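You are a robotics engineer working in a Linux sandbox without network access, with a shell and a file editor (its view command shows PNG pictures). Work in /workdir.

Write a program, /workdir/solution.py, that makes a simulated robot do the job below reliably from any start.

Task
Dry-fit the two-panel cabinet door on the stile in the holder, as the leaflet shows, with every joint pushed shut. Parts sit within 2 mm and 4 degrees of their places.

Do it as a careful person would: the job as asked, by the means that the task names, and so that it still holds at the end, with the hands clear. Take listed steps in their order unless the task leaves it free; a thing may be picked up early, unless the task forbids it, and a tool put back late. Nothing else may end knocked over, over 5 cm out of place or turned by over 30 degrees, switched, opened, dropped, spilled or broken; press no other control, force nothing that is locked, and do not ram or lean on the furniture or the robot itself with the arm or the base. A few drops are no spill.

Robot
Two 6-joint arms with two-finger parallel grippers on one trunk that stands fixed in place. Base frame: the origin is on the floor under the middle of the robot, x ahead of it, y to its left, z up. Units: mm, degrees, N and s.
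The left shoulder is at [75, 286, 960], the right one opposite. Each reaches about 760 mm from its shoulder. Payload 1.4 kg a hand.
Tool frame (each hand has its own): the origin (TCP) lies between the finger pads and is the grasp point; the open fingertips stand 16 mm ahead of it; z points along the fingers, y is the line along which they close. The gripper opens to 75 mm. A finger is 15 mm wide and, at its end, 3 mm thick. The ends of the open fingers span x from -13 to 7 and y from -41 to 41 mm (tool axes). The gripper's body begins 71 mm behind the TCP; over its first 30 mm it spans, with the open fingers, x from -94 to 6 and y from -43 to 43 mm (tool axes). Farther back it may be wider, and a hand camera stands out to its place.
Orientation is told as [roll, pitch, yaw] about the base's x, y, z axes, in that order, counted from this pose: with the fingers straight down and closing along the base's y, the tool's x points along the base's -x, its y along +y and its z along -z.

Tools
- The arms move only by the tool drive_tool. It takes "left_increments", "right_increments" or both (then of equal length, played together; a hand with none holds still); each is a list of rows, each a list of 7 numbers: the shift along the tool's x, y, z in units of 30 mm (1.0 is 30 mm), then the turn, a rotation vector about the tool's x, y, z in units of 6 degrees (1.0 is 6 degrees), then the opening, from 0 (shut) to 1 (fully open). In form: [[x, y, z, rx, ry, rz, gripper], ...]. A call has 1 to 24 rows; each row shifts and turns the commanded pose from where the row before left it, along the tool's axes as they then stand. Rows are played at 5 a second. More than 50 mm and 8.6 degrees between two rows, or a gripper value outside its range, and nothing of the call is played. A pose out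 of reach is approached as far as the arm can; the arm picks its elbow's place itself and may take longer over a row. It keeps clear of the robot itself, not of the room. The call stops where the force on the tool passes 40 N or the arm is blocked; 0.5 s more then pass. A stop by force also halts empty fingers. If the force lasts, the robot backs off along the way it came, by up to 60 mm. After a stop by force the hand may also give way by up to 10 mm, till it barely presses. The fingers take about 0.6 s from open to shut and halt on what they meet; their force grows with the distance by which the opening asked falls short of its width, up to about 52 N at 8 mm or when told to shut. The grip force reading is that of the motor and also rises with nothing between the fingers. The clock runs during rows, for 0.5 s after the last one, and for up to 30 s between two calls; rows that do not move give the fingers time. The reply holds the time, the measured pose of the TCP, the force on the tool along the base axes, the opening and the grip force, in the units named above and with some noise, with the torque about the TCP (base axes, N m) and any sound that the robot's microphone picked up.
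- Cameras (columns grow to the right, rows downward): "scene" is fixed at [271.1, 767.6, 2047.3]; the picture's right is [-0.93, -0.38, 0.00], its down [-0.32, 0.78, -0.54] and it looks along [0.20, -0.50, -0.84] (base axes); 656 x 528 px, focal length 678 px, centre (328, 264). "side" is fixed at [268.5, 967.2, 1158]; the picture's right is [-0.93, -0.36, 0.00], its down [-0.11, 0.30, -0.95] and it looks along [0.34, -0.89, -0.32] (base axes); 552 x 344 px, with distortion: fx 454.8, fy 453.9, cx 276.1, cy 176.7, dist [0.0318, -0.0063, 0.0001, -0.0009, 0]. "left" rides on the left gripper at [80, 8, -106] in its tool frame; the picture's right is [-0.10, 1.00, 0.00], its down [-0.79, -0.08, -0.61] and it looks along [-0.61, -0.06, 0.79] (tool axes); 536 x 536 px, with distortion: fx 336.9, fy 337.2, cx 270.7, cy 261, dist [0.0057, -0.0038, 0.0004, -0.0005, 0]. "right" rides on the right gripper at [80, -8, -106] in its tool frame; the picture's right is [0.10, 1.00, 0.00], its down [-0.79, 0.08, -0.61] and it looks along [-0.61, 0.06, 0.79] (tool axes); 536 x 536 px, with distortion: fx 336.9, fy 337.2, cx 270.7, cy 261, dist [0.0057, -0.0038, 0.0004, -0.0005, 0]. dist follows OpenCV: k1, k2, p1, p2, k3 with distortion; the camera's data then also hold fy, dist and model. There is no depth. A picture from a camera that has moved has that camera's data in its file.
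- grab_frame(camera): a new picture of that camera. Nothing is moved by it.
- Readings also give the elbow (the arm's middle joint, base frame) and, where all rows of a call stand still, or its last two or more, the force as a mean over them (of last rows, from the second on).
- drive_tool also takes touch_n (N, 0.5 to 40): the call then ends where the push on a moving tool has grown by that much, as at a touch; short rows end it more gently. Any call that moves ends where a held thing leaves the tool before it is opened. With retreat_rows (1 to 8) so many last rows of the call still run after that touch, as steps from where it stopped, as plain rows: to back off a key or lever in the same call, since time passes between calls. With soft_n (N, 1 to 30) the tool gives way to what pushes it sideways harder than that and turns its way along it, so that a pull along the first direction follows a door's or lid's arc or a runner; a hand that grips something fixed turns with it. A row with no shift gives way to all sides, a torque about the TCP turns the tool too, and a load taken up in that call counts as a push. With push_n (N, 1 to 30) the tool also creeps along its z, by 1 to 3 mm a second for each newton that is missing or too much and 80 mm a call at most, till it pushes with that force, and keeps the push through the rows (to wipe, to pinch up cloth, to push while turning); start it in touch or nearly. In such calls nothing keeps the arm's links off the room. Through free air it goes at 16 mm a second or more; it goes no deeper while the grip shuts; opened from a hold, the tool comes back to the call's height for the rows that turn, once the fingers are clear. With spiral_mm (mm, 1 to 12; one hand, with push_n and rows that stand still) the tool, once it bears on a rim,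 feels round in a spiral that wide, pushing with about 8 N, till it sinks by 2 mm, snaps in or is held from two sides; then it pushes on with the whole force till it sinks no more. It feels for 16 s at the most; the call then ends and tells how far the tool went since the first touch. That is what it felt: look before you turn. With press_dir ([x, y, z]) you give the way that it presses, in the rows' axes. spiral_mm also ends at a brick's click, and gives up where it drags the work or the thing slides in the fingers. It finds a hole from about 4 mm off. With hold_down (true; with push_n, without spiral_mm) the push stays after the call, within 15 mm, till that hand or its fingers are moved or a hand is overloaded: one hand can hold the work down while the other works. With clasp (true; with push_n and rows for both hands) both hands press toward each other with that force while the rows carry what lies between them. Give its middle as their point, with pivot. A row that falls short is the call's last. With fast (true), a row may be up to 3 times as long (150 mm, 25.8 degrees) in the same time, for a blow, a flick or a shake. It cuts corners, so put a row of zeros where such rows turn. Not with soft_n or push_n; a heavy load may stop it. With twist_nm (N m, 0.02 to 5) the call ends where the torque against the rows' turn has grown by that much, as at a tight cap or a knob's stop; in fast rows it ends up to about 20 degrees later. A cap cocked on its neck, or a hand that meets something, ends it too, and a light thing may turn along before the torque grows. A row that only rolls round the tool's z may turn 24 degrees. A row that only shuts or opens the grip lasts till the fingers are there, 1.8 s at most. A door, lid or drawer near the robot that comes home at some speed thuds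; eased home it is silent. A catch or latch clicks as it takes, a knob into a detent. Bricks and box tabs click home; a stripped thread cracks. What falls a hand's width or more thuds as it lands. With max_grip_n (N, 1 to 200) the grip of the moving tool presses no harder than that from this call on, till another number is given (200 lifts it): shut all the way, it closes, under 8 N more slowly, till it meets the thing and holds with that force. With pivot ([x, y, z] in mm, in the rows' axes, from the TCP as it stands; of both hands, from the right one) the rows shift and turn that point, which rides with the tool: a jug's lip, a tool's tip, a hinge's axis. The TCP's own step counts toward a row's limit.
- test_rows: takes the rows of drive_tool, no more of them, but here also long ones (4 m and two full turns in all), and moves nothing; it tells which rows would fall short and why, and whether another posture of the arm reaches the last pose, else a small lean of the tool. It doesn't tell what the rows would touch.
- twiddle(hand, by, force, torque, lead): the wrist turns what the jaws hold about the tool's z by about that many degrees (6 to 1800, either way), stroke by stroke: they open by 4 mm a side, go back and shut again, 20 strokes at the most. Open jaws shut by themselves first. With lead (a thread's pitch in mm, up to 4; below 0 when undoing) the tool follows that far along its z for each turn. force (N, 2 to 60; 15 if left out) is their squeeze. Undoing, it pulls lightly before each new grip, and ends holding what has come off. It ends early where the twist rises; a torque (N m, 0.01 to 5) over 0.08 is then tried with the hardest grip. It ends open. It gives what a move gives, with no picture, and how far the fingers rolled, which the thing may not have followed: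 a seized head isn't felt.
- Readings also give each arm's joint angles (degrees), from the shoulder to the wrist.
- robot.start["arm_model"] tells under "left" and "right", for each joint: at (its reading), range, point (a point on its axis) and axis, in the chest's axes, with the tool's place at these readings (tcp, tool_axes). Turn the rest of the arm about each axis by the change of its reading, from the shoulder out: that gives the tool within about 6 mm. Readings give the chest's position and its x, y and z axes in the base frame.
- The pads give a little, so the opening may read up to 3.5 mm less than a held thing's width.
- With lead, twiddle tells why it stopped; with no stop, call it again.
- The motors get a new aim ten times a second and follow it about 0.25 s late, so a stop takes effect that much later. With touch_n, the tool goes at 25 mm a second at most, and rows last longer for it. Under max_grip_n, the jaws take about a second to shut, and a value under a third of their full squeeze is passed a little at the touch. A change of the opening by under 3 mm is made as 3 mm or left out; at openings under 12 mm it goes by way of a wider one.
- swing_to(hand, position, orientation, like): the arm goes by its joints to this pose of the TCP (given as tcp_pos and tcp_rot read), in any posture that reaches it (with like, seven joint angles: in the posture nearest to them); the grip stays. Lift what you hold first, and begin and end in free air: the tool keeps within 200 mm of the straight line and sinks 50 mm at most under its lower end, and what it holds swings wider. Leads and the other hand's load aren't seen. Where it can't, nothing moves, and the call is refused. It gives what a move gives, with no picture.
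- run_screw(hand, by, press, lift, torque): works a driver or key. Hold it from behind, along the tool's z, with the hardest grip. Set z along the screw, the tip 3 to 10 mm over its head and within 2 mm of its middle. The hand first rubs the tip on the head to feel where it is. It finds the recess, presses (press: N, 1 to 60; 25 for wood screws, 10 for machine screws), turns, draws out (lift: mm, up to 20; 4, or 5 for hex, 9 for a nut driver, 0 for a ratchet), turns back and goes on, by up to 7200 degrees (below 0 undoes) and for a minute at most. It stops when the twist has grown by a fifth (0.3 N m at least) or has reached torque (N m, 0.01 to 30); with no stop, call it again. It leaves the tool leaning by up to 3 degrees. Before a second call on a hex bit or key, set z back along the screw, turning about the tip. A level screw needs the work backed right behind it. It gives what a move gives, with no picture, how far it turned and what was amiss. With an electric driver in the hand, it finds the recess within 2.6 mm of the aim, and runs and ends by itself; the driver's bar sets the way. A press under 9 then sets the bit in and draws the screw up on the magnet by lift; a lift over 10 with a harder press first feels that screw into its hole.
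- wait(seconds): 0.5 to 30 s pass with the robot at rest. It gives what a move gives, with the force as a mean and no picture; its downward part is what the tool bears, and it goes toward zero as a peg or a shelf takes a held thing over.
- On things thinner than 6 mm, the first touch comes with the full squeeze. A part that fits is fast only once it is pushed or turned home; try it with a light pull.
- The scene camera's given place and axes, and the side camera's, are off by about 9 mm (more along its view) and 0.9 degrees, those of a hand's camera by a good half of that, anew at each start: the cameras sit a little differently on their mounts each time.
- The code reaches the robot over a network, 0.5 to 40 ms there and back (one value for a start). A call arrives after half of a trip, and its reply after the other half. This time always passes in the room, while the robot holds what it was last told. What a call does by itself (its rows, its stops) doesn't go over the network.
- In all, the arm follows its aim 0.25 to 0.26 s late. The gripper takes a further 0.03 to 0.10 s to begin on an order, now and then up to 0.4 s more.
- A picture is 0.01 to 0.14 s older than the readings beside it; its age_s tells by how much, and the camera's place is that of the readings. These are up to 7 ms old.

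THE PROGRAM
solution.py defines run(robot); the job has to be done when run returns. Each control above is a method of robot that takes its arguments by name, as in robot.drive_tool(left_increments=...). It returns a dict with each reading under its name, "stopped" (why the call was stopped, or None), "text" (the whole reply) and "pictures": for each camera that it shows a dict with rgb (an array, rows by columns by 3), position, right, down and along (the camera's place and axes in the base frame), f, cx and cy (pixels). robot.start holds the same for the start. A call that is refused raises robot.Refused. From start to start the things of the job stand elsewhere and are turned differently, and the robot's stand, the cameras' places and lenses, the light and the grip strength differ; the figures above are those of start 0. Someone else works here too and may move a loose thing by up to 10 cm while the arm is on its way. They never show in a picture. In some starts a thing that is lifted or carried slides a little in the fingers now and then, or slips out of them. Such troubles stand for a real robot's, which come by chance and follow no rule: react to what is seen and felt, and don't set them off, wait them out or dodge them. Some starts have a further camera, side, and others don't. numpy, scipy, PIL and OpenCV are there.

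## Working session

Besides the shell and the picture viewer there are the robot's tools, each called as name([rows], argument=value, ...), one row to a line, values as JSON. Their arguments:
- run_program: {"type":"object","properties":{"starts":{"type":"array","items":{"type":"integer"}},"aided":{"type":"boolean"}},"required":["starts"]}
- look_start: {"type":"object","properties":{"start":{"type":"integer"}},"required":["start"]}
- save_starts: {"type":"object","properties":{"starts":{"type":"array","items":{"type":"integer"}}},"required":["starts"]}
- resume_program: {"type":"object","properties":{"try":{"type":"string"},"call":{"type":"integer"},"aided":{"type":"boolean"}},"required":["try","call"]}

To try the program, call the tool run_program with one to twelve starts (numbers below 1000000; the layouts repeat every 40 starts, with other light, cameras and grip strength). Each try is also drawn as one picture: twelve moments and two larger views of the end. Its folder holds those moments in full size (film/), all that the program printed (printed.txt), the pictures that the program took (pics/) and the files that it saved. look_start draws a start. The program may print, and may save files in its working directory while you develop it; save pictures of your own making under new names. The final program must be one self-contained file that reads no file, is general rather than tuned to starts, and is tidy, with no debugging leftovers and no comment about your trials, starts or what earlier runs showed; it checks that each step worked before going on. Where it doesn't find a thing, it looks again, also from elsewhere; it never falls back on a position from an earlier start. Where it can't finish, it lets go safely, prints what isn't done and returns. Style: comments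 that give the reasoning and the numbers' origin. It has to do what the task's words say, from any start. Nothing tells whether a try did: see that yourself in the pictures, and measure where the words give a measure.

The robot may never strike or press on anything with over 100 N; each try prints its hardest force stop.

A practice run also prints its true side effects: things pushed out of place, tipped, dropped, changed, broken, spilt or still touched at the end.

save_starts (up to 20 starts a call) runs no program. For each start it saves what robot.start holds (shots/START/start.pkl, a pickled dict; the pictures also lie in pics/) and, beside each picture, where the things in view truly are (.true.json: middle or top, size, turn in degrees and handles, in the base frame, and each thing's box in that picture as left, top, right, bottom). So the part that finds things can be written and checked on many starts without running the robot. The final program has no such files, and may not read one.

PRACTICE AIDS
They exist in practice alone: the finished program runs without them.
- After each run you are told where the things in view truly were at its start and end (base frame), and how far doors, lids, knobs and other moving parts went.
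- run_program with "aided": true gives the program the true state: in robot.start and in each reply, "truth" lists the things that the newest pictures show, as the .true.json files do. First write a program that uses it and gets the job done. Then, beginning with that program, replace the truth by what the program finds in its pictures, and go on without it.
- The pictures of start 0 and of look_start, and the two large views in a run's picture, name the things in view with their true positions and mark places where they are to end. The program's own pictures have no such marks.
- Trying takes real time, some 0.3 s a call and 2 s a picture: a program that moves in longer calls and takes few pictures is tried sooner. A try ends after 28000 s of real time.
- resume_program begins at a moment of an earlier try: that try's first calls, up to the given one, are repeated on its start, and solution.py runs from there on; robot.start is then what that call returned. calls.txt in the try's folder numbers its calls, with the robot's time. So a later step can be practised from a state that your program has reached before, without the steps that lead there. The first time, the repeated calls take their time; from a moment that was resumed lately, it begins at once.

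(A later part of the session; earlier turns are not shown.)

```bash
cd /workdir; cat src/e_arm.py src/f_parts.py
```

```text
# ---------------------------------------------------------------------------
# One arm: where it truly is, and how to make its soft joints go where they should
# ---------------------------------------------------------------------------

# The joints act like springs to their aims (N m a degree) and trail them by their friction
# (degrees); both follow from the torques and lags that the readings show.
STIFFNESS = np.array([80, 80, 80, 10, 10, 10]) * DEG
FRICTION = np.array([0.15, 0.42, 0.12, 0.1, 0.15, 0.15])
# Weights that the motors do not allow for may hang at these points: the link, then x, y and z.
BURDENS = np.array([(1, 0, 0, 200), (2, -60, 0, 200), (3, 0, 0, 74), (6, 0, 0, 0), (6, -90, 0, -100),
                    (6, 50, 40, -100), (6, 50, -40, -100)])
# How far the readings may be off: six joint zeros, the shoulder's pose, the tool's pose.
DOUBT = np.array([1.5, 1.5, 1.5, 4, 2, 2, 25, 22, 10, 1, 1, 1.2, 1.5, 1.5, 1.5, 0.6, 0.6, 0.6])
WOBBLE = np.array([1.0, 1.0, 1.0, 0.25, 0.25, 0.25])     # what that model leaves unexplained
LONGEST_LEAD = 215.0                    # with its aim 240 mm ahead, the arm counts as blocked


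class Setback(Exception):
    """A step went wrong in a way that a fresh look and another attempt may mend."""


class NoWay(Setback):
    """A move could not be planned; nothing has moved."""


class Arm:
    def __init__(self, robot, name):
        self.robot, self.name, self.side = robot, name, 1 if name == "left" else -1
        self.mount = camera_mount(self.side)
        self.error, self.doubt, self.sightings = np.zeros(18), np.diag(DOUBT), []
        self.local = np.eye(4)          # what the newest picture adds to the model
        # Why the joints lag: the burdens (N), each joint's friction and the rest (degrees).
        self.causes = np.concatenate([np.zeros(7), FRICTION, np.zeros(6)])
        self.cause_doubt = np.diag(np.concatenate([np.full(7, 1.5), FRICTION / 2, np.full(6, 0.15)]) ** 2)
        self.opening, self.squeeze = OPEN, 200
        self.held = self.grasp = None   # the part in the jaws, and the tool's pose in its frame
        self.gripped = 0.0              # the part's width between the jaws
        self.failures = 0               # setbacks with the present grasp
        self.adrift = True              # whether the robot may aim elsewhere than `aim`
        self.other = None
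        self.read(robot.start)
        self.aim = self.q

    def read(self, reply):
        def get(key):
            return np.array(reply[f"{self.name}_{key}"], float)

        roll, pitch, yaw = get("tcp_rot")
        joints = np.delete(get("joint angles"), 2)
        # The pose is told more finely than the angles, but is ambiguous near a stretched arm.
        fine, _ = inverse(self.side, pose(rz(yaw) @ ry(pitch) @ rx(roll) @ DOWN, get("tcp_pos")))
        self.q = fine if np.abs(fine - joints).max() < 0.5 else joints
        self.width, self.force = float(get("grip_width")), get("wrist_force")
        self.carry()

    def slipped(self):
        return self.held and self.width < self.gripped - 4.5

    def carry(self):
        if self.held:
            self.held.T = self.tool() @ inv(self.grasp)

    # -- where the arm is

    def model(self, q, error):
        return (exp6(error[..., 6:12]) @ forward(self.side, q + error[..., :6])
                @ exp6(error[..., 12:]))

    def tool(self, q=None):
        return self.local @ self.model(self.q if q is None else q, self.error)

    def solve(self, T):
        """The readings at which the tool is truly at T, and the leeway (mm) left to the limits."""
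        T = inv(self.local @ exp6(self.error[6:12])) @ T @ inv(exp6(self.error[12:]))
        q, stretch = inverse(self.side, T)
        q = q - self.error[:6]
        return q, np.minimum(stretch, 2 * np.minimum(q - LOW, HIGH - q).min(-1))

    def balls(self, q=None, opening=None):
        q = self.q if q is None else q
        base = self.local @ exp6(self.error[6:12])
        frames = links(self.side, q + self.error[:6])
        rest = np.stack([apply(base @ frames[int(n)], p) for n, *p, _ in LINK_BALLS], -2)
        hand = hand_centres(self.tool(q), self.width if opening is None else opening)
        return np.concatenate([hand, rest], -2)

    def laden(self, q, opening):
        """The balls of the arm and of what it holds, and their radii."""
        if not self.held:
            return self.balls(q, opening), ARM_RADII
        kind = self.held.kind
        return (np.vstack([self.balls(q, opening), apply(self.tool(q) @ inv(self.grasp), kind.balls)]),
                np.concatenate([ARM_RADII, kind.radii]))

    def screen(self):
        return Body("hand", hand_shape(round(self.width)), self.tool())

    def camera_doubt(self):
        """The spread of the camera's pose, in its own frame."""
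        camera = self.model(self.q, self.error) @ self.mount
        moved = self.model(self.q, self.error + 0.01 * self.doubt.T) @ self.mount
        spread = log6(inv(camera) @ moved).T / 0.01
        return np.linalg.cholesky(spread @ spread.T + np.diag(WOBBLE ** 2))

    def learn(self, camera, covariance):
        """Refits the model to all sightings of the camera's true pose, this one included."""
        weight = np.linalg.inv(np.linalg.cholesky(covariance + np.diag(WOBBLE ** 2)))
        self.sightings = self.sightings[:8] + self.sightings[8:][-50:] + [(self.q, camera, weight)]
        q, seen, weights = map(np.array, zip(*self.sightings))

        def misses(error):
            off = log6(inv(self.model(q, error[..., None, :]) @ self.mount) @ seen)
            return (weights @ off[..., None])[..., 0]

        for _ in range(3):
            miss = misses(self.error)
            J = ((misses(self.error + np.diag(0.01 * DOUBT)) - miss) / 0.01).reshape(18, -1).T
            trust = np.repeat(1 / (1 + (miss ** 2).sum(1) / 30), 6)[:, None]
            H = J.T @ (trust * J) + np.eye(18)
            step = np.linalg.solve(H, (trust * J).T @ miss.ravel() + self.error / DOUBT)
            self.error = self.error - DOUBT * step
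        self.doubt = DOUBT[:, None] * np.linalg.cholesky(np.linalg.inv(H))

    def fix(self, camera):
        self.local = camera @ inv(self.model(self.q, self.error) @ self.mount)

    # -- moving

    def play(self, aims, **options):
        """Sends the joints' aims as rows. After a stop the robot aims at where it stands."""
        aims = np.vstack([self.aim, aims])
        poses = forward(self.side, aims)
        steps = log6(inv(poses[:-1]) @ poses[1:])
        pieces = np.maximum(norm(steps[:, :3]) / 48, norm(steps[:, 3:]) / 8.2).astype(int) + 1
        aims = np.vstack([np.linspace(a, b, n + 1)[1:] for a, b, n in zip(aims, aims[1:], pieces)])
        poses = forward(self.side, np.vstack([self.aim, aims[:24]]))
        steps = log6(inv(poses[:-1]) @ poses[1:]) / (30, 30, 30, 6, 6, 6)
        rows = np.column_stack([steps, np.full(len(steps), self.opening / OPEN)])
        try:
            reply = self.robot.drive_tool(**{f"{self.name}_increments": rows.tolist()}, **options)
        except self.robot.Refused as refusal:
            raise Setback(f"the {self.name} arm refused to move: {refusal}") from None
        self.aim = aims[:24][-1]
        self.read(reply)
        self.other.read(reply)
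        if reply["stopped"]:
            self.aim, self.adrift = self.q, False
            raise Setback(f"the {self.name} arm was stopped: {reply['stopped']}")
        self.adrift |= "out of reach" in reply["text"]
        if len(aims) > 24:
            self.play(aims[24:], **options)

    def anchor(self):
        """Rows only tell steps, so the robot is told in full the pose that it aims at."""
        T = forward(self.side, self.q)
        with warnings.catch_warnings():
            warnings.simplefilter("ignore")
            angles = Rotation.from_matrix(T[:3, :3] @ DOWN).as_euler("xyz", degrees=True)
        with contextlib.suppress(self.robot.Refused):
            reply = self.robot.swing_to(hand=self.name, position=T[:3, 3].tolist(),
                                        orientation=angles.tolist())
            self.aim, self.adrift = self.q, False
            self.read(reply)

    def glide(self, aims, speed=30.0, rest=1):
        """Through the given aims at up to `speed` mm a row, starting and ending gently."""
        aims = np.vstack([self.aim, np.clip(aims, LOWEST, HIGHEST)])
        fine = np.vstack([np.linspace(a, b, 8, endpoint=False) for a, b in zip(aims, aims[1:])]
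                         + [aims[-1]])
        poses = forward(self.side, fine)
        steps = log6(inv(poses[:-1]) @ poses[1:])
        length = np.maximum(norm(steps[:, :3]), 5 * norm(steps[:, 3:])) / speed
        way = np.concatenate([[0], np.cumsum(length + 1e-9)])
        count = int(np.ceil(way[-1] + min(2.0, way[-1])))
        pace = np.minimum(np.minimum(np.arange(count), np.arange(count)[::-1]) + 1, 3)
        marks = np.cumsum(pace) / pace.sum() * way[-1]
        rows = np.column_stack([np.interp(marks, way, column) for column in fine.T])
        self.play(np.vstack([rows] + [rows[-1]] * rest))

    def lead(self, q, force, point=PINCH):
        """How far the aims must be ahead of the joints to exert a force at a point of the tool."""
        q = q + self.error[:6]
        return torques(self.side, q, apply(forward(self.side, q), point), force) / STIFFNESS

    def lags(self, q, travel):
        """What each cause adds to the joints' lag, when they have just travelled to q."""
        frames = np.array(links(self.side, q))[BURDENS[:, 0]]
        points = apply(frames, BURDENS[:, None, 1:])[:, 0]
        sags = torques(self.side, q, points, Z) * (np.arange(6) <= BURDENS[:, :1]) / STIFFNESS
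        return np.hstack([sags.T, np.diag(np.tanh(travel / 0.15)), np.eye(6)])

    def aim_for(self, q, travel=np.zeros(6)):
        """The aims at which the joints come to rest at q, in free air."""
        load = self.lead(q, Z * self.held.kind.weight, inv(self.grasp)[:3, 3]) if self.held else 0
        return q + self.lags(q, travel) @ self.causes + load

    def learn_lag(self, q, travel):
        """A Kalman step on what the joints have fallen short of q; wild misses count little."""
        H, miss = self.lags(q, travel), q - self.q
        P = self.cause_doubt + np.diag([0] * 13 + [0.03 ** 2] * 6)
        # The robot's own solution for the joints is a millimetre or so off, more than that when
        # it is put in degrees of a stretched arm.
        slack = inverse(self.side, pose(EYE, 1.5 * EYE) @ forward(self.side, q))[0] - q
        S = H @ P @ H.T + np.diag((0.7 * FRICTION) ** 2) + slack.T @ slack
        gain = P @ H.T @ np.linalg.inv(S) / (1 + miss @ np.linalg.solve(S, miss) / 40)
        self.causes, self.cause_doubt = self.causes + gain @ miss, P - gain @ H @ P

    def give(self, q):
        """How many mm the aim has to go down for each newton of a push, in a stack of postures."""
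        ahead = self.tool(q[..., None, :] + np.eye(6))[..., 2, 3] - self.tool(q)[..., None, 2, 3]
        return (ahead ** 2 / DEG / 1000 / STIFFNESS).sum(-1)

    def through(self, path, speed=30.0, free=False, force=0 * Z, point=PINCH):
        """Takes the joints through a path of readings, bearing with a force on what they meet.

        If the path ends in `free` air, it teaches how the joints lag.
        """
        travels = np.diff([self.q, *path], axis=0)
        self.glide([self.aim_for(q, travel) + self.lead(q, force, point)
                    for q, travel in zip(path, travels)], speed)
        if free and self.adrift:
            self.anchor()
            self.glide([self.aim_for(path[-1])])
        elif free:
            log_lag(self, path[-1], travels[-1])
            self.learn_lag(path[-1], travels[-1])

    def straight(self, T):
        """The readings along a straight line from here to T."""
        start = self.tool()
        way = log6(inv(start) @ T)
        count = int(max(norm(way[:3]) / 12, norm(way[3:]) / 4)) + 1
        path, leeway = self.solve(start @ exp6(np.linspace(0, way, count + 1)[1:]))
        if leeway.min() < -3:
            raise NoWay(f"the {self.name} arm does not reach")
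        return list(path)

    def move(self, T, speed=12.0, **options):
        self.through(self.straight(T), speed, **options)

    def settle(self, T, within=1.2, tries=4, points=(PINCH,)):
        """Moves to T and nudges until some points of the tool are there: the joints stick and slip."""
        self.move(T, free=True)
        goal, _ = self.solve(T)
        for attempt in range(tries):
            miss = norm((apply(self.tool(), points) - apply(T, points)) * (1, 1, 0.5)).max()
            if miss < within:
                break
            if miss > 6: say('FAR', attempt, self.name, log6(inv(T) @ self.tool()), goal - self.q, self.force)
            if miss > 8 and attempt > 1:
                raise Setback(f"something holds the {self.name} arm back")
            nudge = exp6(0.8 * log6(inv(self.tool()) @ T))
            before = self.q
            self.glide([inverse(self.side, forward(self.side, self.aim) @ nudge)[0]])
            log_lag(self, goal, self.q - before, 'nudge')

    def shove(self, travel, force, point=PINCH, aside=0 * Z, sway=1.0):
        """Pushes down through a point of the tool, on something that may give by `travel`.

        The push swings round the vertical, as the joints' friction would else cant the part;
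        `sway` scales that swing across the door.
        """
        q, _ = self.solve(shift(z=-np.linspace(0, travel, 24)) @ self.tool())
        give = self.give(q[-1])
        force = min(force, LONGEST_LEAD / give)
        ramp = int(force * give / 40) + 1
        down = np.interp(range(24), (-1, ramp, 22 - ramp, 22), (0, force, force, 2))
        swing = np.interp(range(24), (ramp - 1, 20 - ramp, 22 - ramp), (0, 1, 0))[:, None]
        circle = rz(65 * np.arange(24))[..., 0] * (sway, 1, 0)
        forces = swing * (min(force / 3, 2 + force / 12) * circle + aside) - np.outer(down, Z)
        with contextlib.suppress(Setback):
            self.play(np.clip(q + self.aim_for(q[-1]) - q[-1] + self.lead(q[-1], forces, point),
                              LOWEST, HIGHEST))
        self.relax(-Z, point)

    def relax(self, force=0 * Z, point=PINCH):
        self.glide([self.aim_for(self.q) + self.lead(self.q, force, point)])

    def jaws(self, opening, squeeze=200):
        self.opening, options = float(np.clip(opening, 0, OPEN)), {}
        if squeeze != self.squeeze:
            self.squeeze = options["max_grip_n"] = squeeze
        self.play([self.aim] * 3, **options)


# ---------------------------------------------------------------------------
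# The parts: how they can be gripped, and where they go
# ---------------------------------------------------------------------------

HALF_TURNS = [pose(R) for R in (EYE, rz(180), rx(180), ry(180))]
TWIST = HALF_TURNS[3]                   # takes the groove of a stile or end rail to its other side


def grips(closing, points, approaches, beyond, cost=0.0):
    """Tool poses that close along a part's axis, with the tips `beyond` mm past a point."""
    return [(pose(np.column_stack([np.cross(y, z), y, z]), p + (beyond - 16) * z), closing, cost)
            for p in np.array(points, float) for z in approaches
            for y in (EYE[closing], -EYE[closing])]


def fan(middle, axis, angles):
    return turn(axis, np.array(angles)) @ middle


class Kind:
    """`flips` leave the part the same; the grasps are given once and repeated for every flip."""

    def __init__(self, shape, weight, flips, grasps, lift=32, leans=(0,)):
        self.shape, self.weight, self.flips = shape, weight, np.array(flips)
        self.lift, self.leans, self.lopsided = lift, leans, len(flips) < 4
        radius = shape.half[1]
        x, z = grid(*[np.linspace(radius - h, h - radius, int(np.ceil(h / 9)) + 1)
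                      for h in shape.half[::2]])
        self.balls, self.radii = np.column_stack([x, 0 * x, z]), np.full(len(x), radius)
        rows = {tuple((flip @ T).round(1).ravel() + 0.0): (flip @ T, 2 * shape.half[axis], cost)
                for flip in HALF_TURNS for T, axis, cost in grasps}
        T, width, cost = map(np.array, zip(*rows.values()))
        palm = hand_centres(T, width)[:, ~FINGER_BALLS]
        free = box_gaps(palm, HAND_BALLS[~FINGER_BALLS, 3], np.eye(4), shape.half).min(1) > 5
        self.grasps = Grasps(T[free], width[free], cost[free], self.way_out(T[free]))

    def way_out(self, grasps):
        """How far a hand has to draw back from a grasp till even shut fingers are 12 mm clear."""
        steps = np.arange(24, 130, 6)
        fingers = hand_centres(grasps[..., None, :, :] @ shift(z=-steps), 0)[..., FINGER_BALLS, :]
        gaps = box_gaps(fingers, HAND_BALLS[FINGER_BALLS, 3], np.eye(4), self.shape.half).min(-1)
        return steps[(gaps > 12).argmax(-1)]

    def flip_between(self, a, b, within):
        """The flip that turns pose a into pose b, to within so many degrees, or None."""
        return next((flip for flip in self.flips if norm(log6(inv(a @ flip) @ b)[3:]) < within), None)


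class Grasps:
    def __init__(self, T, width, cost, back):
        self.T, self.width, self.cost, self.back = T, width, cost, back
        self.approach = np.maximum(back, 42)    # from this far back the part is looked at

    def __getitem__(self, index):
        return Grasps(self.T[index], self.width[index], self.cost[index], self.back[index])


def rail_grasps():
    """Across the width the fingers cross the grooves; along them they could slip in."""
    return (grips(0, [(0, 0, z) for z in (0, 22, 44)], fan(Y, 0, range(-60, 61, 15)), 5)
            + grips(1, [(0, 0, z) for z in (0, 25, 50)], fan(-Z, 1, range(0, 151, 30)), 3, 0.1))


# Weights are those of pine, beech and plywood of these sizes.
TENON_KIND = Kind(TENON, 0.04, HALF_TURNS,
                  grips(0, [(0, 0, 10.5)], fan(-Z, 0, (0, 20, 35, 45, 52, 60, 70, 80, 90)), 6.5)
                  + grips(0, [(0, 0, 10.5)], fan(-Z, 0, (60, 75, 90, 105, 120)), 1.0, 1.0)
                  + grips(1, [(0, 0, 10.5)], fan(-Z, 1, (0, 25, 50, 75)), 4.5, 0.2))
NARROW_KIND = Kind(NARROW_RAIL, 0.5, HALF_TURNS[::2], rail_grasps())
WIDE_KIND = Kind(WIDE_RAIL, 0.6, HALF_TURNS, rail_grasps())
STILE_KIND = Kind(STILE, 1.5, HALF_TURNS[:2], [
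    grasp for x in (0, 32, 60) for grasp in
    grips(1, [(x, 0, 8)], fan(-Z, 1, range(-60, 61, 15)), 2, x / 150)
    + (grips(2, [(x, 0, 0)], fan(Y, 2, range(-45, 46, 15)), 5, x / 150) if x else [])],
    45, (0, 10, 20, 30, 40))
PANEL_KIND = Kind(PANEL, 0.6, HALF_TURNS,
                  grips(1, [(x, 0, 60) for x in (0, 24, 48)], fan(-Z, 1, range(-60, 61, 20)), 3)
                  + grips(1, [(x, 0, z) for x in (48.5, 25) for z in (0, 30, 58)],
                          fan(-X, 1, (-60, -40, -20, -8, 0, 8, 20, 40, 60)), 3), 40)


class Part(Body):
    shape = property(lambda self: self.kind.shape)      # a closer look may change a rail's kind

    def __init__(self, name, kind, T=np.eye(4), carrier=None):
        self.name, self.kind, self.T, self.carrier, self.examined = name, kind, T, carrier, False
        self.jammed = False             # in its seat, so that it has to come out again
        self.home = carrier and (carrier, inv(carrier.T) @ T)       # its place in its tray


def upward(T):
    """The pose, turned over about its x axis if need be so that its z axis points up."""
    return T if T[2, 2] > 0 else T @ HALF_TURNS[2]


class Seat:
    """A part's place on its base. It goes in straight down, and meets its mates `entry` mm above.

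    Each of its `ways` is an angle by which the part may lean toward the robot (where the arm
    does not reach otherwise), a height at which the hand lets go, and the cost of that. `joints`
    are the places along it where it is a push fit, and `pushes` the forces that the grip passes
    on. A part for a long, blunt slot comes in tilted by `wedge` degrees, one edge first. The seat
    sways with its `rails`, which can lean by 7 degrees and swivel by 4 on their tenons.
    """

    def __init__(self, name, kind, base, offset, entry, ways, joints=(), pushes=(), wedge=0,
                 rails=()):
        self.name, self.kind, self.base, self.offset = name, kind, base, offset
        self.entry, self.ways, self.joints = entry, ways, joints
        self.pushes, self.wedge, self.rails = pushes, wedge, rails
        self.part = None

    @property
    def upright(self):
        return (self.base.part if isinstance(self.base, Seat) else self.base).T @ self.offset

    @property
    def T(self):
        if not self.rails:
            return self.upright
        ideal, actual, weights = [], [], np.tile((5, 5, 1), len(self.rails))
        for rail in self.rails:
            groove = 19 * np.sign((inv(rail.offset) @ self.offset)[0, 3]) * (self.kind is PANEL_KIND)
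            points = np.array([(-6, 0, 65), (6, 0, 65), (0, 0, -65)]) + groove * X
            ideal += [*apply(rail.upright, points)]
            actual += [*apply(rail.part.T, points) - rail.gaps(rail.part.T) * Z]
        a, b = (np.average(points, 0, weights) for points in (ideal, actual))
        R = Rotation.align_vectors(actual - b, ideal - a, weights)[0].as_matrix()
        return pose(R, b - R @ a) @ self.upright

    def flip(self, part):
        """How a part that is at least started into this seat is turned in it, or else None."""
        misses = self.misses(part.T)
        if part.kind is self.kind and not part.jammed and np.abs(misses[:, :2]).max() < 4 and (
                -4 < misses[:, 2].max() < self.entry - 1):
            return self.kind.flip_between(self.T, part.T, 12)

    def snap(self, T):
        """The pose nearest to T that the seat allows: only height and a little tilt are free."""
        place, half = self.T, self.kind.shape.half
        if self.gaps(T).max() < 0.5:
            return place
        # The play is about half a millimetre at the mouth; a long part tilts by its joints' gaps.
        off = log6(inv(place) @ T)
        loose = 0.6 / max(self.entry - abs(off[2]), 8) / DEG
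        tilt = np.clip(off[3:5], -loose, loose)
        tilt[1] = off[4] if half[0] > 50 else tilt[1]
        foot = Z * (8 - half[2]) * np.sign(place[2, 2])
        return place @ shift(z=off[2]) @ about(foot, rx(tilt[0]) @ ry(tilt[1]))

    def gaps(self, T):
        """How far each joint stands open."""
        ends = self.kind.shape.half[0] * np.array([-1, 1])
        return np.interp(self.joints or [0], ends, self.misses(T)[:, 2])

    def misses(self, T):
        """How far each end of the lower edge of a part at T is off: along, across and up."""
        half = self.kind.shape.half
        off = inv(upward(self.T)) @ T
        ends = np.array([(s * half[0], 0, -half[2]) for s in (-1, 1)])
        return apply(off, ends * np.sign(np.diag(off)[:3])) - ends


def seats(holder):
    """The leaflet's six steps. A tenon goes in by half its length; the grooves are 8.6 mm deep."""
    def tenons(name, z, rails):
        return [Seat(f"{name} {place} tenon", TENON_KIND, stile, shift(x, 0, z), 19.5,
                     [(0, 0, 0), (0, 6, 0.8)], [0], (14, 22), rails=rails[i:i + 1])
                for i, (place, x) in enumerate(places)]

    places = list(zip(("left", "middle", "right"), MORTISES))
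    stile = Seat("lower stile", STILE_KIND, holder, np.eye(4), 30, pushes=(4, 4, 5), wedge=8,
                 ways=[(0, 0, 0)] + [(lean, 24, 0.3 + (lean / 12) ** 2)
                                     for lean in (4, 8, 12, 15, 19, 24, 30)])
    rails = [Seat(f"{place} rail", NARROW_KIND if x else WIDE_KIND, stile,
                  pose(rz(180 * (x > 0)), (x, 0, 87.5)), 19.5, [(0, 0, 0)], [0], (16, 26, 34))
             for place, x in places]
    # From 40 mm deep in its grooves a panel slides on by its own weight. Where the arm reaches it
    # only leaning far, it is set into their mouth and stood up from there.
    ways = ([(lean, hold, hold / 150 + lean ** 2 / 60) for lean in (0, 3, 6) for hold in (20, 50, 80, 100)]
            + [(lean, 133, 1.3 + lean / 20) for lean in (6, 10, 14, 18, 23)])
    panels = [Seat(f"{place} panel", PANEL_KIND, stile, shift(x, 0, 86), 138.6, ways, rails=rails[i:i + 2])
              for i, (place, x) in enumerate(zip(("left", "right"), BAYS))]
    # The panel farther to the side goes first, as the hand's camera then hangs into the other bay.
    panels.sort(key=lambda seat: -abs(apply(holder.T, seat.offset[:3, 3])[1]))
    top = Seat("upper stile", STILE_KIND, stile, pose(rx(180), (0, 0, 175)), 19.5,
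               [(0, 0, 0), (0, 9, 0.2), (0, 14, 0.5)], MORTISES, (16,), rails=rails)
    return [stile, *tenons("lower", 22.5, []), *rails, *panels, *tenons("upper", 152.5, rails), top]
```

```bash
cd /workdir; cat src/g_cell.py src/l_job.py
```

```text
# ---------------------------------------------------------------------------
# The work cell: what is known of the things, looking at them, and getting past them
# ---------------------------------------------------------------------------

SOFT = 0.5                              # less support than this: not seen where it was expected
GOOD = 0.68                             # with more support, no better place is looked for
ASKEW = 2.5                             # a rail that leans by more degrees has to be set upright
PARKED = np.array([-85, 0, 88, 80, 90, 0.0])    # beside the shoulder, hiding none of the bench


def tipped(T, axis, angle, centre=None):
    """Tool poses turned about an axis through their pinch, or through another centre."""
    R = exp6(np.concatenate([0 * axis * angle, axis * angle], -1))[..., :3, :3]
    centre = apply(T, PINCH) if centre is None else centre
    return pose(R, centre - (R @ centre[..., None])[..., 0]) @ T


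def squared(grasp):
    """The nearest grasp at which both pads lie flat on the part."""
    closing = grasp[:3, 1]
    axis = EYE[np.abs(closing).argmax()] * np.sign(closing[np.abs(closing).argmax()])
    grasp = tipped(grasp, unit(np.cross(closing, axis)), angle_between(closing, axis))
    return shift(*-axis * (axis @ grasp[:3, 3])) @ grasp


def zone(lo, hi):
    middle, half = bounds(corners(lo, hi))
    return Body("zone", block_shape(2 * half), shift(*middle))


class Cell:
    def __init__(self, robot):
        self.robot, self.bodies = robot, []
        self.left, self.right = self.arms = [Arm(robot, name) for name in ("left", "right")]
        self.left.other, self.right.other = self.right, self.left
        self.rng = np.random.default_rng(1)
        self.holder, self.door = None, []       # door: the parts that are in their seats
        self.seats, self.unseen = [], []
        self.cameras = {}                       # the poses of the room's cameras, once known
        self.setbacks = 0                       # at the present step
        self.missing = []                       # groups of bodies whose place is not known
        self.displaced = {}                     # where things stood that have to be put back
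        self.keep_out = [zone((-150, -460, 0), (160, 460, 850))]        # the robot's own trunk

    @property
    def fixed(self):
        return [self.holder, *self.door]

    def group(self, body):
        """A body by itself, or a tray followed by all that stands in it."""
        tray = body.carrier or body
        return [tray] + [other for other in self.bodies if other.carrier is tray]

    def leaders(self):
        return [body for body in self.bodies if not body.carrier and body not in self.fixed]

    def lose(self, body):
        group = self.group(body)
        group[0].examined = False
        for bodies in (self.bodies, self.door):
            bodies[:] = [other for other in bodies if other not in group]
        self.missing.append(group)

    def open_seats(self):
        return [seat for seat in self.seats if seat.part not in self.door]

    def seat(self, seat, part, flip):
        """From now on the part counts as a piece of the door, with the axes of its seat."""
        seat.part, part.T, part.examined = part, seat.snap(part.T @ inv(flip)), True
        self.door.append(part)

    def hand_with(self, part):
        return next((arm for arm in self.arms if arm.held is part), None)

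    # -- looking

    def picture(self, camera):
        view = View(self.robot.grab_frame(camera=camera)["pictures"][camera])
        view.screens = [arm.screen() for arm in self.arms]
        return view

    def view(self, arm):
        view = self.picture(arm.name)
        view.T = arm.tool() @ arm.mount
        return view

    def look(self, arms, freedoms=(), reach=12, views=None, least=SOFT, widths=(1,)):
        """Fits the hand cameras, and what the freedoms set free, to new pictures.

        While the fit is not good, the vital freedoms are widened by the next of the `widths`.
        Nothing is changed unless their bodies were found, or are out of sight.
        """
        views = views or [self.view(arm) for arm in arms]
        freed = [body for freedom in freedoms for body in freedom.members]
        vital, trials = [freedom.members for freedom in freedoms if freedom.vital], []
        for width in widths:
            cameras = [Freedom([view] + [arm.held] * bool(arm.held), view.T, arm.camera_doubt())
                       for arm, view in zip(arms, views)]
            widened = [Freedom(f.members, f.frame, f.spread * (width if f.vital else 1)) for f in freedoms]
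            fit = Fit(views, list(dict.fromkeys(self.fixed + freed)), self.bodies, widened + cameras,
                      reach * width ** 0.8)
            worst = min([fit.support()[0] * (fit.support()[1] > 8)] + [
                share for share, length in map(fit.support, vital) if length > 5])
            trials.append((fit.evidence(None) - 5 * np.log(width), worst, fit, fit.x, cameras))
            fit.place(0 * fit.x)
            if worst > GOOD:
                break
        _, worst, fit, x, cameras = max(trials, key=lambda trial: (trial[1] > least, trial[0]))
        fit.found = worst > least
        if not fit.found:
            return fit
        fit.place(x)
        for arm, view, camera in zip(arms, views, cameras):
            share, length = fit.support(self.fixed, view)
            if share > 0.6 and length > 60:
                arm.learn(view.T, fit.covariance(camera))
            arm.fix(view.T)
        for arm in self.arms:
            if arm.held:
                arm.grasp = inv(arm.held.T) @ arm.tool() if arm.held in freed else arm.grasp
        return fit

    def locate(self, arms, freedoms, reach=12, least=SOFT):
        """A look that has to succeed."""
        fit = self.look(arms, freedoms, reach, None, least, (1, 2, 4))
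        if not fit.found:
            raise Setback(f"the {freedoms[0].members[0].name} is not where it should be")
        return fit.views

    def resting(self, body, mm):
        """A loose thing can slide on the bench; so can a tray, with all that stands in it."""
        group = self.group(body)
        return Freedom(group, pose(EYE, group[0].T[:3, 3]), [mm, mm, 0.4, 0.3, 0.3, mm / 3])

    def loose(self, body, mm):
        """As above; besides, a part in a tray has 1.5 mm of play, and leans by up to 6 degrees."""
        return [self.resting(body, mm)] + [
            Freedom([part], part.T @ shift(z=8 - part.shape.half[2]),
                    [1, 0.4, 0.3, min(mm / 2, 4), 0.3, 0.3], vital=part is body)
            for part in self.group(body)[1:] if part is body or part.shape is PANEL]

    def lean(self, rail):
        return log6(inv(self.door[0].T) @ rail.part.T @ inv(rail.offset))[3]

    def rocking(self):
        """The freedoms of the door so far, once the play in it is set back to its middle.

        It has about 1 mm along the holder. The rails right themselves, unless the panels' weight
        keeps them leaning.
        """
        seated = [seat for seat in self.seats if seat.part in self.door]
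        rails = [seat for seat in seated if seat.part.name == "rail"]
        offsets = [inv(seat.T) @ seat.snap(seat.part.T) for seat in seated]
        offsets[0] = offsets[0] @ shift(np.clip((inv(self.holder.T) @ self.door[0].T)[0, 3], -1.2, 1.2))
        leans = {rail: self.lean(rail) for rail in rails if abs(self.lean(rail)) > ASKEW}
        for seat, offset in zip(seated, offsets):
            seat.part.T = seat.T @ offset
            if seat in leans:
                seat.part.T = self.door[0].T @ about(22.5 * Z, rx(leans[seat])) @ seat.offset
        freedoms = [Freedom(list(self.door), self.holder.T @ shift(z=-22.5),
                            [0.6, 0.25, 0.3, 0.4, 0.1, 0.08], vital=False)]
        groups = [[seat.part for seat in seated if seat is rail or seat.rails == [rail]]
                  for rail in rails] + [[seat.part] for seat in seated if len(seat.rails) > 1]
        for group in groups:
            foot = self.door[0].T @ shift((inv(self.door[0].T) @ group[0].T)[0, 3], 0, 22.5)
            freedoms.append(Freedom(group, foot, [0.5, 0.3, 0, 1.0, 0, 35 / group[0].shape.half[0]],
                                    vital=False))
        if groups:
            freedoms.append(Freedom(sum(groups, []), self.door[0].T @ shift(z=22.5), [0, 0, 0, 2, 0, 0]))
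        return freedoms

    @staticmethod
    def in_jaws(arm, mm=2.5, degrees=5.0):
        """A gripped part can slide along the pads and turn about the line of closing."""
        arm.grasp = squared(arm.grasp)
        arm.carry()
        return Freedom([arm.held], arm.tool() @ shift(*PINCH), [mm, 0.4, mm, 0.8, degrees, 0.8])

    # -- getting about

    def obstacles(self, *but):
        """While something tall is missing, all the room that it might take up is kept out of."""
        unseen = any(body.shape is LEAFLET or body.shape is PANEL and body.carrier
                     for group in self.missing for body in group)
        return [body for body in self.bodies + self.keep_out + self.unseen * unseen if body not in but]

    def gaps(self, arm, q, opening=None, but=()):
        """How far the arm, and what it holds, stays clear of all else in these postures."""
        balls, other = arm.balls(q, opening), arm.other.balls()
        things = self.obstacles(arm.held, *but)
        gap = np.minimum(body_gap(balls, ARM_RADII, things),
                         ball_gap(balls, ARM_RADII, other, ARM_RADII))
        if arm.held:
            kind = arm.held.kind
            part = apply(arm.tool(q) @ inv(arm.grasp), kind.balls)
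            own = slice(len(HAND_BALLS), None)
            gap = np.minimum.reduce([
                gap, body_gap(part, kind.radii, things), ball_gap(part, kind.radii, other, ARM_RADII),
                ball_gap(part, kind.radii, balls[..., own, :], ARM_RADII[own])])
        return gap

    def route(self, arm, goal):
        """The shortest clear way over a few likely stops; its legs are only checked when needed."""
        ends = np.array([arm.q, goal])
        tools, end_gaps = arm.tool(ends), self.gaps(arm, ends)

        def clear(q):
            # The soft arm strays by about 10 mm on the way; near the ends less room must do.
            away = norm(arm.tool(q)[:, None, :3, 3] - tools[:, :3, 3])
            needed = np.minimum((end_gaps - 2 + 0.25 * away).min(1), 20 if arm.sightings else 45)
            return self.gaps(arm, q) > needed

        stops = [shift(back, 0, up) @ tools @ shift(z=out) for back, up, out in
                 ((0, 50, 0), (0, 0, -60), (-40, 110, 0), (-90, 60, 0), (-90, 190, 0))]
        stops, leeway = arm.solve(np.vstack(stops))
        stops = stops[leeway > 2]
        for count in (0, 60, 200):
            share = self.rng.uniform(size=(count, 6))
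            extra = ends[0] + share * (ends[1] - ends[0]) + self.rng.normal(size=(count, 6)) * 22
            nodes = np.clip(np.vstack([stops, extra - (0, 15, 0, 0, 0, 0)]), LOW + 4, HIGH - 4)
            nodes[:, 2] = np.maximum(nodes[:, 2], 22)
            nodes = np.vstack([ends, nodes[clear(nodes)]]) if len(nodes) else ends
            length = norm((nodes[:, None] - nodes) * (8, 8, 6, 4, 3, 2)) + 30
            checked = set()
            for _ in range(150):
                total, before = dijkstra(length, indices=1, return_predecessors=True)
                if np.isinf(total[0]):
                    break
                way = [0]
                while way[-1] != 1:
                    way.append(before[way[-1]])
                for a, b in set(zip(way, way[1:])) - checked:
                    leg = np.linspace(nodes[a], nodes[b], int(length[a, b] / 18) + 2)[1:-1]
                    if not clear(leg).all():
                        length[a, b] = length[b, a] = np.inf
                        break
                    checked.add((a, b))
                else:
                    return list(nodes[way[1:]])
        raise NoWay(f"the {arm.name} arm finds no clear way")

    def travel(self, arm, T):
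        arm.local = np.eye(4)
        arm.carry()
        goal, leeway = arm.solve(T)
        if leeway < -3:
            raise NoWay(f"the {arm.name} arm does not reach")
        arm.through(self.route(arm, np.clip(goal, LOW, HIGH)), 24 if arm.held else 32, free=True)

    def shut(self, arm):
        """Shuts an empty hand, where nothing can get between its fingers."""
        if self.gaps(arm, arm.q, 0) < 4:
            self.park(arm)
        arm.jaws(0)
        if arm.width > 4:
            arm.jaws(arm.width + 16)
            raise Setback(f"something is between the {arm.name} fingers")

    def park(self, arm):
        if norm(arm.q - PARKED) > 12:
            arm.local = np.eye(4)
            self.travel(arm, arm.tool(PARKED))

    def watch(self, arm, points, avoid=(), across=(), fresh=(), dips=(8, 22, 36, 50, 65),
              ranges=(190, 260, 340)):
        """Takes the arm's camera to where it sees the points, off the other arm's postures `avoid`.

        A line of sight at right angles to the ways `across` is preferred, and a posture unlike the
        postures `fresh`.
        """
        middle = points.mean(0)
        heading, dip, spin, far = grid(range(-100, 101, 20), dips, range(-90, 91, 45), ranges)
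        # The fingers fill the picture's lower half, so the points go 16 degrees above its middle.
        sight = rz(heading) @ ry(dip)
        upside_down = np.array([[0, 0, 1], [1, 0, 0], [0, 1, 0]])
        cameras = pose(sight @ upside_down @ rz(spin) @ rx(-16),
                       middle - far[:, None] * sight[..., 0])
        q, leeway = arm.solve(cameras @ inv(arm.mount))
        cost = far / 200 + np.abs(spin) / 400 + norm(q - arm.q) / 400
        for way in across:
            cost += 1.5 * np.abs(sight[..., 0] @ way)
        for posture in fresh:
            cost += 3 * np.exp(-(norm(q - posture) / 60) ** 2)
        index = np.flatnonzero(leeway > 10)
        index = index[self.gaps(arm, q[index]) > (22 if arm.sightings else 55)]
        other, screens = arm.other, [arm.other.screen()]
        walls = [body for body in self.fixed if not overlaps(points, [body])]
        for posture in avoid:
            index = index[ball_gap(arm.balls(q[index]), ARM_RADII, *other.laden(posture, OPEN)) > 30]
            screens = [Body("hand", screens[0].shape, other.tool(posture))]
        local = apply(inv(cameras), points)
        slope = local[..., :2] / np.maximum(local[..., 2:], 1)
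        seen = (np.abs(slope) < 0.72).all(2) & (slope[..., 1] < -0.05)
        index = index[np.argsort((cost - 5 * seen.mean(1))[index])][:120]
        for i in index:
            seen[i] &= first_hit(cameras[i, :3, 3], points, screens + walls) > 1
        for i in index[np.argsort((cost - 5 * seen.mean(1))[index])][:15:3]:
            with contextlib.suppress(NoWay):
                return self.travel(arm, cameras[i] @ inv(arm.mount))
        raise NoWay(f"the {arm.name} arm finds no place to look from")

    def attend(self, arm, poses, points):
        """Brings the arm to the first of its poses, with the other hand watching from the side."""
        # The robot also keeps the aims of a hard push clear of the other arm.
        q, _ = arm.solve(np.array(poses))
        pushing = q[-1] + arm.lead(q[-1], -Z * min(35, LONGEST_LEAD / arm.give(q[-1])))
        watch = functools.partial(self.watch, arm.other, points, avoid=[pushing, (pushing + q[-1]) / 2, *q],
                                  across=[(poses[0] @ arm.mount)[:3, 2]])
        try:
            watch()
            self.travel(arm, poses[0])
        except NoWay as e:
            say('NOWAY', e)
            with contextlib.suppress(NoWay):
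                self.park(arm.other)
            self.travel(arm, poses[0])
            with contextlib.suppress(NoWay):
                watch()

    # -- the cameras on the hands

    def find_fingers(self, arm):
        """Locates the camera on its mount from the fingertips, seen dark against the wall."""
        for pitch, heading in ((78, -10), (88, -35), (70, 10), (95, 0)):
            self.travel(arm, pose(rz(heading * arm.side) @ ry(-pitch) @ DOWN,
                                  (450, 300 * arm.side, 1120)))
            mounts = []
            for opening in (45, OPEN):
                arm.jaws(opening)
                mounts.append(mount_from_tips(self.picture(arm.name), arm.side, arm.width))
            if np.abs(log6(inv(mounts[0]) @ mounts[1])).max() < 0.8:
                arm.mount = mounts[1]
                return
        raise Setback(f"the {arm.name} camera does not show its fingertips")


def mount_from_tips(view, side, width):
    """The camera's pose in the tool's frame that puts both fingertips where the picture has them."""
    view.T = nominal = camera_mount(side)
    tips = np.array([(FINGERTIP + width / 2 * Y) * (1, sign, 1) for sign in (-1, 1)])
    seen = []
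    for tip in tips:
        # A window round the tip, enlarged five times and turned so that the tip points up.
        at, beside = view.project(np.array([tip, tip + Y]))
        right = unit(beside - at)
        up = np.array([right[1], -right[0]])
        v, u = np.mgrid[-45:45:0.2, -45:45:0.2]
        where = (at + u[..., None] * right - v[..., None] * up).astype(np.float32)
        grey = cv2.remap(view.channels[..., 0], where, None, cv2.INTER_CUBIC)
        dark = grey < (np.percentile(grey, 3) + np.percentile(grey, 60)) / 2
        top = np.argmax(dark.any(1))
        seen.append(where[top, int(np.flatnonzero(dark[top:top + 7].any(0)).mean()) if dark.any()
                          else 0])

    def misses(x):
        view.T = nominal @ exp6([*x[:3], 0, 0, x[3]])
        return np.append((view.project(tips) - seen).ravel(), x[3] / 5)

    misses(least_squares(misses, np.zeros(4)).x)
    return view.T


# ---------------------------------------------------------------------------
# The job
# ---------------------------------------------------------------------------

ATTEMPTS = 8                            # at one seat


def kit():
    """All that is to be found on the bench, in groups that move as one."""
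    def tray(name, shape, part, kind, places):
        body = Body(name, shape, shift(z=TABLE + shape.half[2]))
        return [body] + [Part(part, kind, shift(x, y, TABLE + z), body) for x, y, z in places]

    return [[Body("leaflet", LEAFLET, shift(z=TABLE))],
            tray("stand", STAND, "panel", PANEL_KIND, [(0, -28, 78), (0, 28, 78)]),
            tray("block", BLOCK, "tenon", TENON_KIND, zip(*grid((-32.5, 32.5), (-50, 0, 50), [25]))),
            *([Part(name, kind)] for name, kind in [("stile", STILE_KIND), ("rail", NARROW_KIND)] * 2
              + [("rail", WIDE_KIND)])]


def choose(cell, seat):
    """The loose part that is to go into the seat."""
    parts = [body for body in cell.bodies if body.shape is seat.kind.shape and body not in cell.door]
    if not parts:
        raise Setback(f"there is nothing to make the {seat.name} of")
    if seat.kind is STILE_KIND:
        # A stile on or behind the holder must go first: later it could not be got at.
        return max(parts, key=lambda part: apply(part.T, STILE.vertices)[:, 0].max()
                   - 3 * body_gap(apply(part.T, STILE_KIND.balls), STILE_KIND.radii, [cell.holder],
                                  bench=False))
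    # The hand's camera trails below it, so the parts nearest to the robot are in its way.
    started = [part for part in parts if seat.flip(part) is not None]
    return min(started or parts, key=lambda part: min(pick_cost(cell, part), 9) + part.T[0, 3] / 200)


def fill(cell, seat):
    """Goes on from whatever state the work is in, until the seat holds its part."""
    for _ in range(8):
        part = cell.left.held or cell.right.held
        if not part:
            survey(cell)
            part = choose(cell, seat)
            if (flip := seat.flip(part)) is not None:
                return cell.seat(seat, part, flip)
        if part.shape is PANEL and part.carrier and pick_cost(cell, part) > 0.9:
            bring_round(cell, part.carrier)
            continue
        plan = Plan(cell, part, seat)
        if np.isinf(plan.cost):
            if cell.hand_with(part):
                put_down(cell, cell.hand_with(part))
            raise Setback(f"no grasp gets the {part.name} into its seat")
        say('plan %.1f' % plan.cost, plan.arm.name, log6(plan.grasp.T), plan.lean, plan.way and (plan.way.lean, plan.way.hold))
        if not cell.hand_with(part):
            take(cell, plan, part)
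        elif plan.way:
            return fit_part(cell, plan, part)
        else:
            hand_over(cell, plan, part)
    raise Setback(f"the {part.name} keeps changing hands")


def regain(cell):
    """After a setback: notes what has slipped out, and gets the hands clear of what they are at."""
    for arm in cell.arms:
        arm.failures += 1
        if arm.slipped():
            cell.lose(arm.held)
            arm.held = None
    for arm in sorted(cell.arms, key=lambda arm: bool(arm.held)):
        with contextlib.suppress(Setback):
            arm.relax()
            if cell.gaps(arm, arm.q) < 8 and (arm.held or arm.width > 2):
                arm.jaws(0 if arm.held else max(arm.opening, arm.width + 12))
            for _ in range(4):
                if cell.gaps(arm, arm.q) < 8:
                    arm.move(shift(z=25) @ arm.tool() if arm.held else arm.tool() @ shift(z=-25))
    for arm in cell.arms:
        with contextlib.suppress(Setback):
            if not arm.held:
                cell.park(arm)


def persist(cell, step, attempts=ATTEMPTS):
    for cell.setbacks in range(attempts):
        try:
            return step()
        except Setback as setback:
            print(f"setback: {setback}")
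            say('SETBACK', setback)
            regain(cell)
            if cell.setbacks == attempts - 1:
                raise


def complete(cell, seat):
    say('=====', seat.name)
    if seat in cell.open_seats():
        fill(cell, seat)
    # What stays just a little proud is pushed home by the parts above.
    if drive_home(cell, seat) > 4 and not seat.joints:
        cell.door.remove(seat.part)
        seat.part.jammed = True
        raise Setback(f"the {seat.name} is jammed")


def finish(cell):
    """If the upper stile is at its height over the lower one, all joints between them are shut."""
    top = cell.seats[-1]
    complete(cell, top)
    if inspect(cell, top).max() > 1.5 * SHUT:
        raise Setback("the joints do not shut")


def run(robot):
    cell = Cell(robot)
    try:
        for arm in cell.arms:
            arm.anchor()
        persist(cell, functools.partial(find_holder, cell), 3)
        cell.missing += kit()
        for seat in cell.seats:
            persist(cell, functools.partial(complete, cell, seat))
        persist(cell, functools.partial(finish, cell))
        print("The door is together.")
    except Setback:
        print("not done:", ", ".join(seat.name for seat in cell.open_seats()) or "the last joints")
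    for arm in cell.arms:
        with contextlib.suppress(Setback):
            if arm.held:
                persist(cell, functools.partial(put_down, cell, arm), 3)
    try:
        persist(cell, functools.partial(put_back, cell), 4)
    except Setback:
        print("not done: the panels' stand is not back in its place")
    for arm in cell.arms:
        with contextlib.suppress(Setback):
            cell.park(arm)
```

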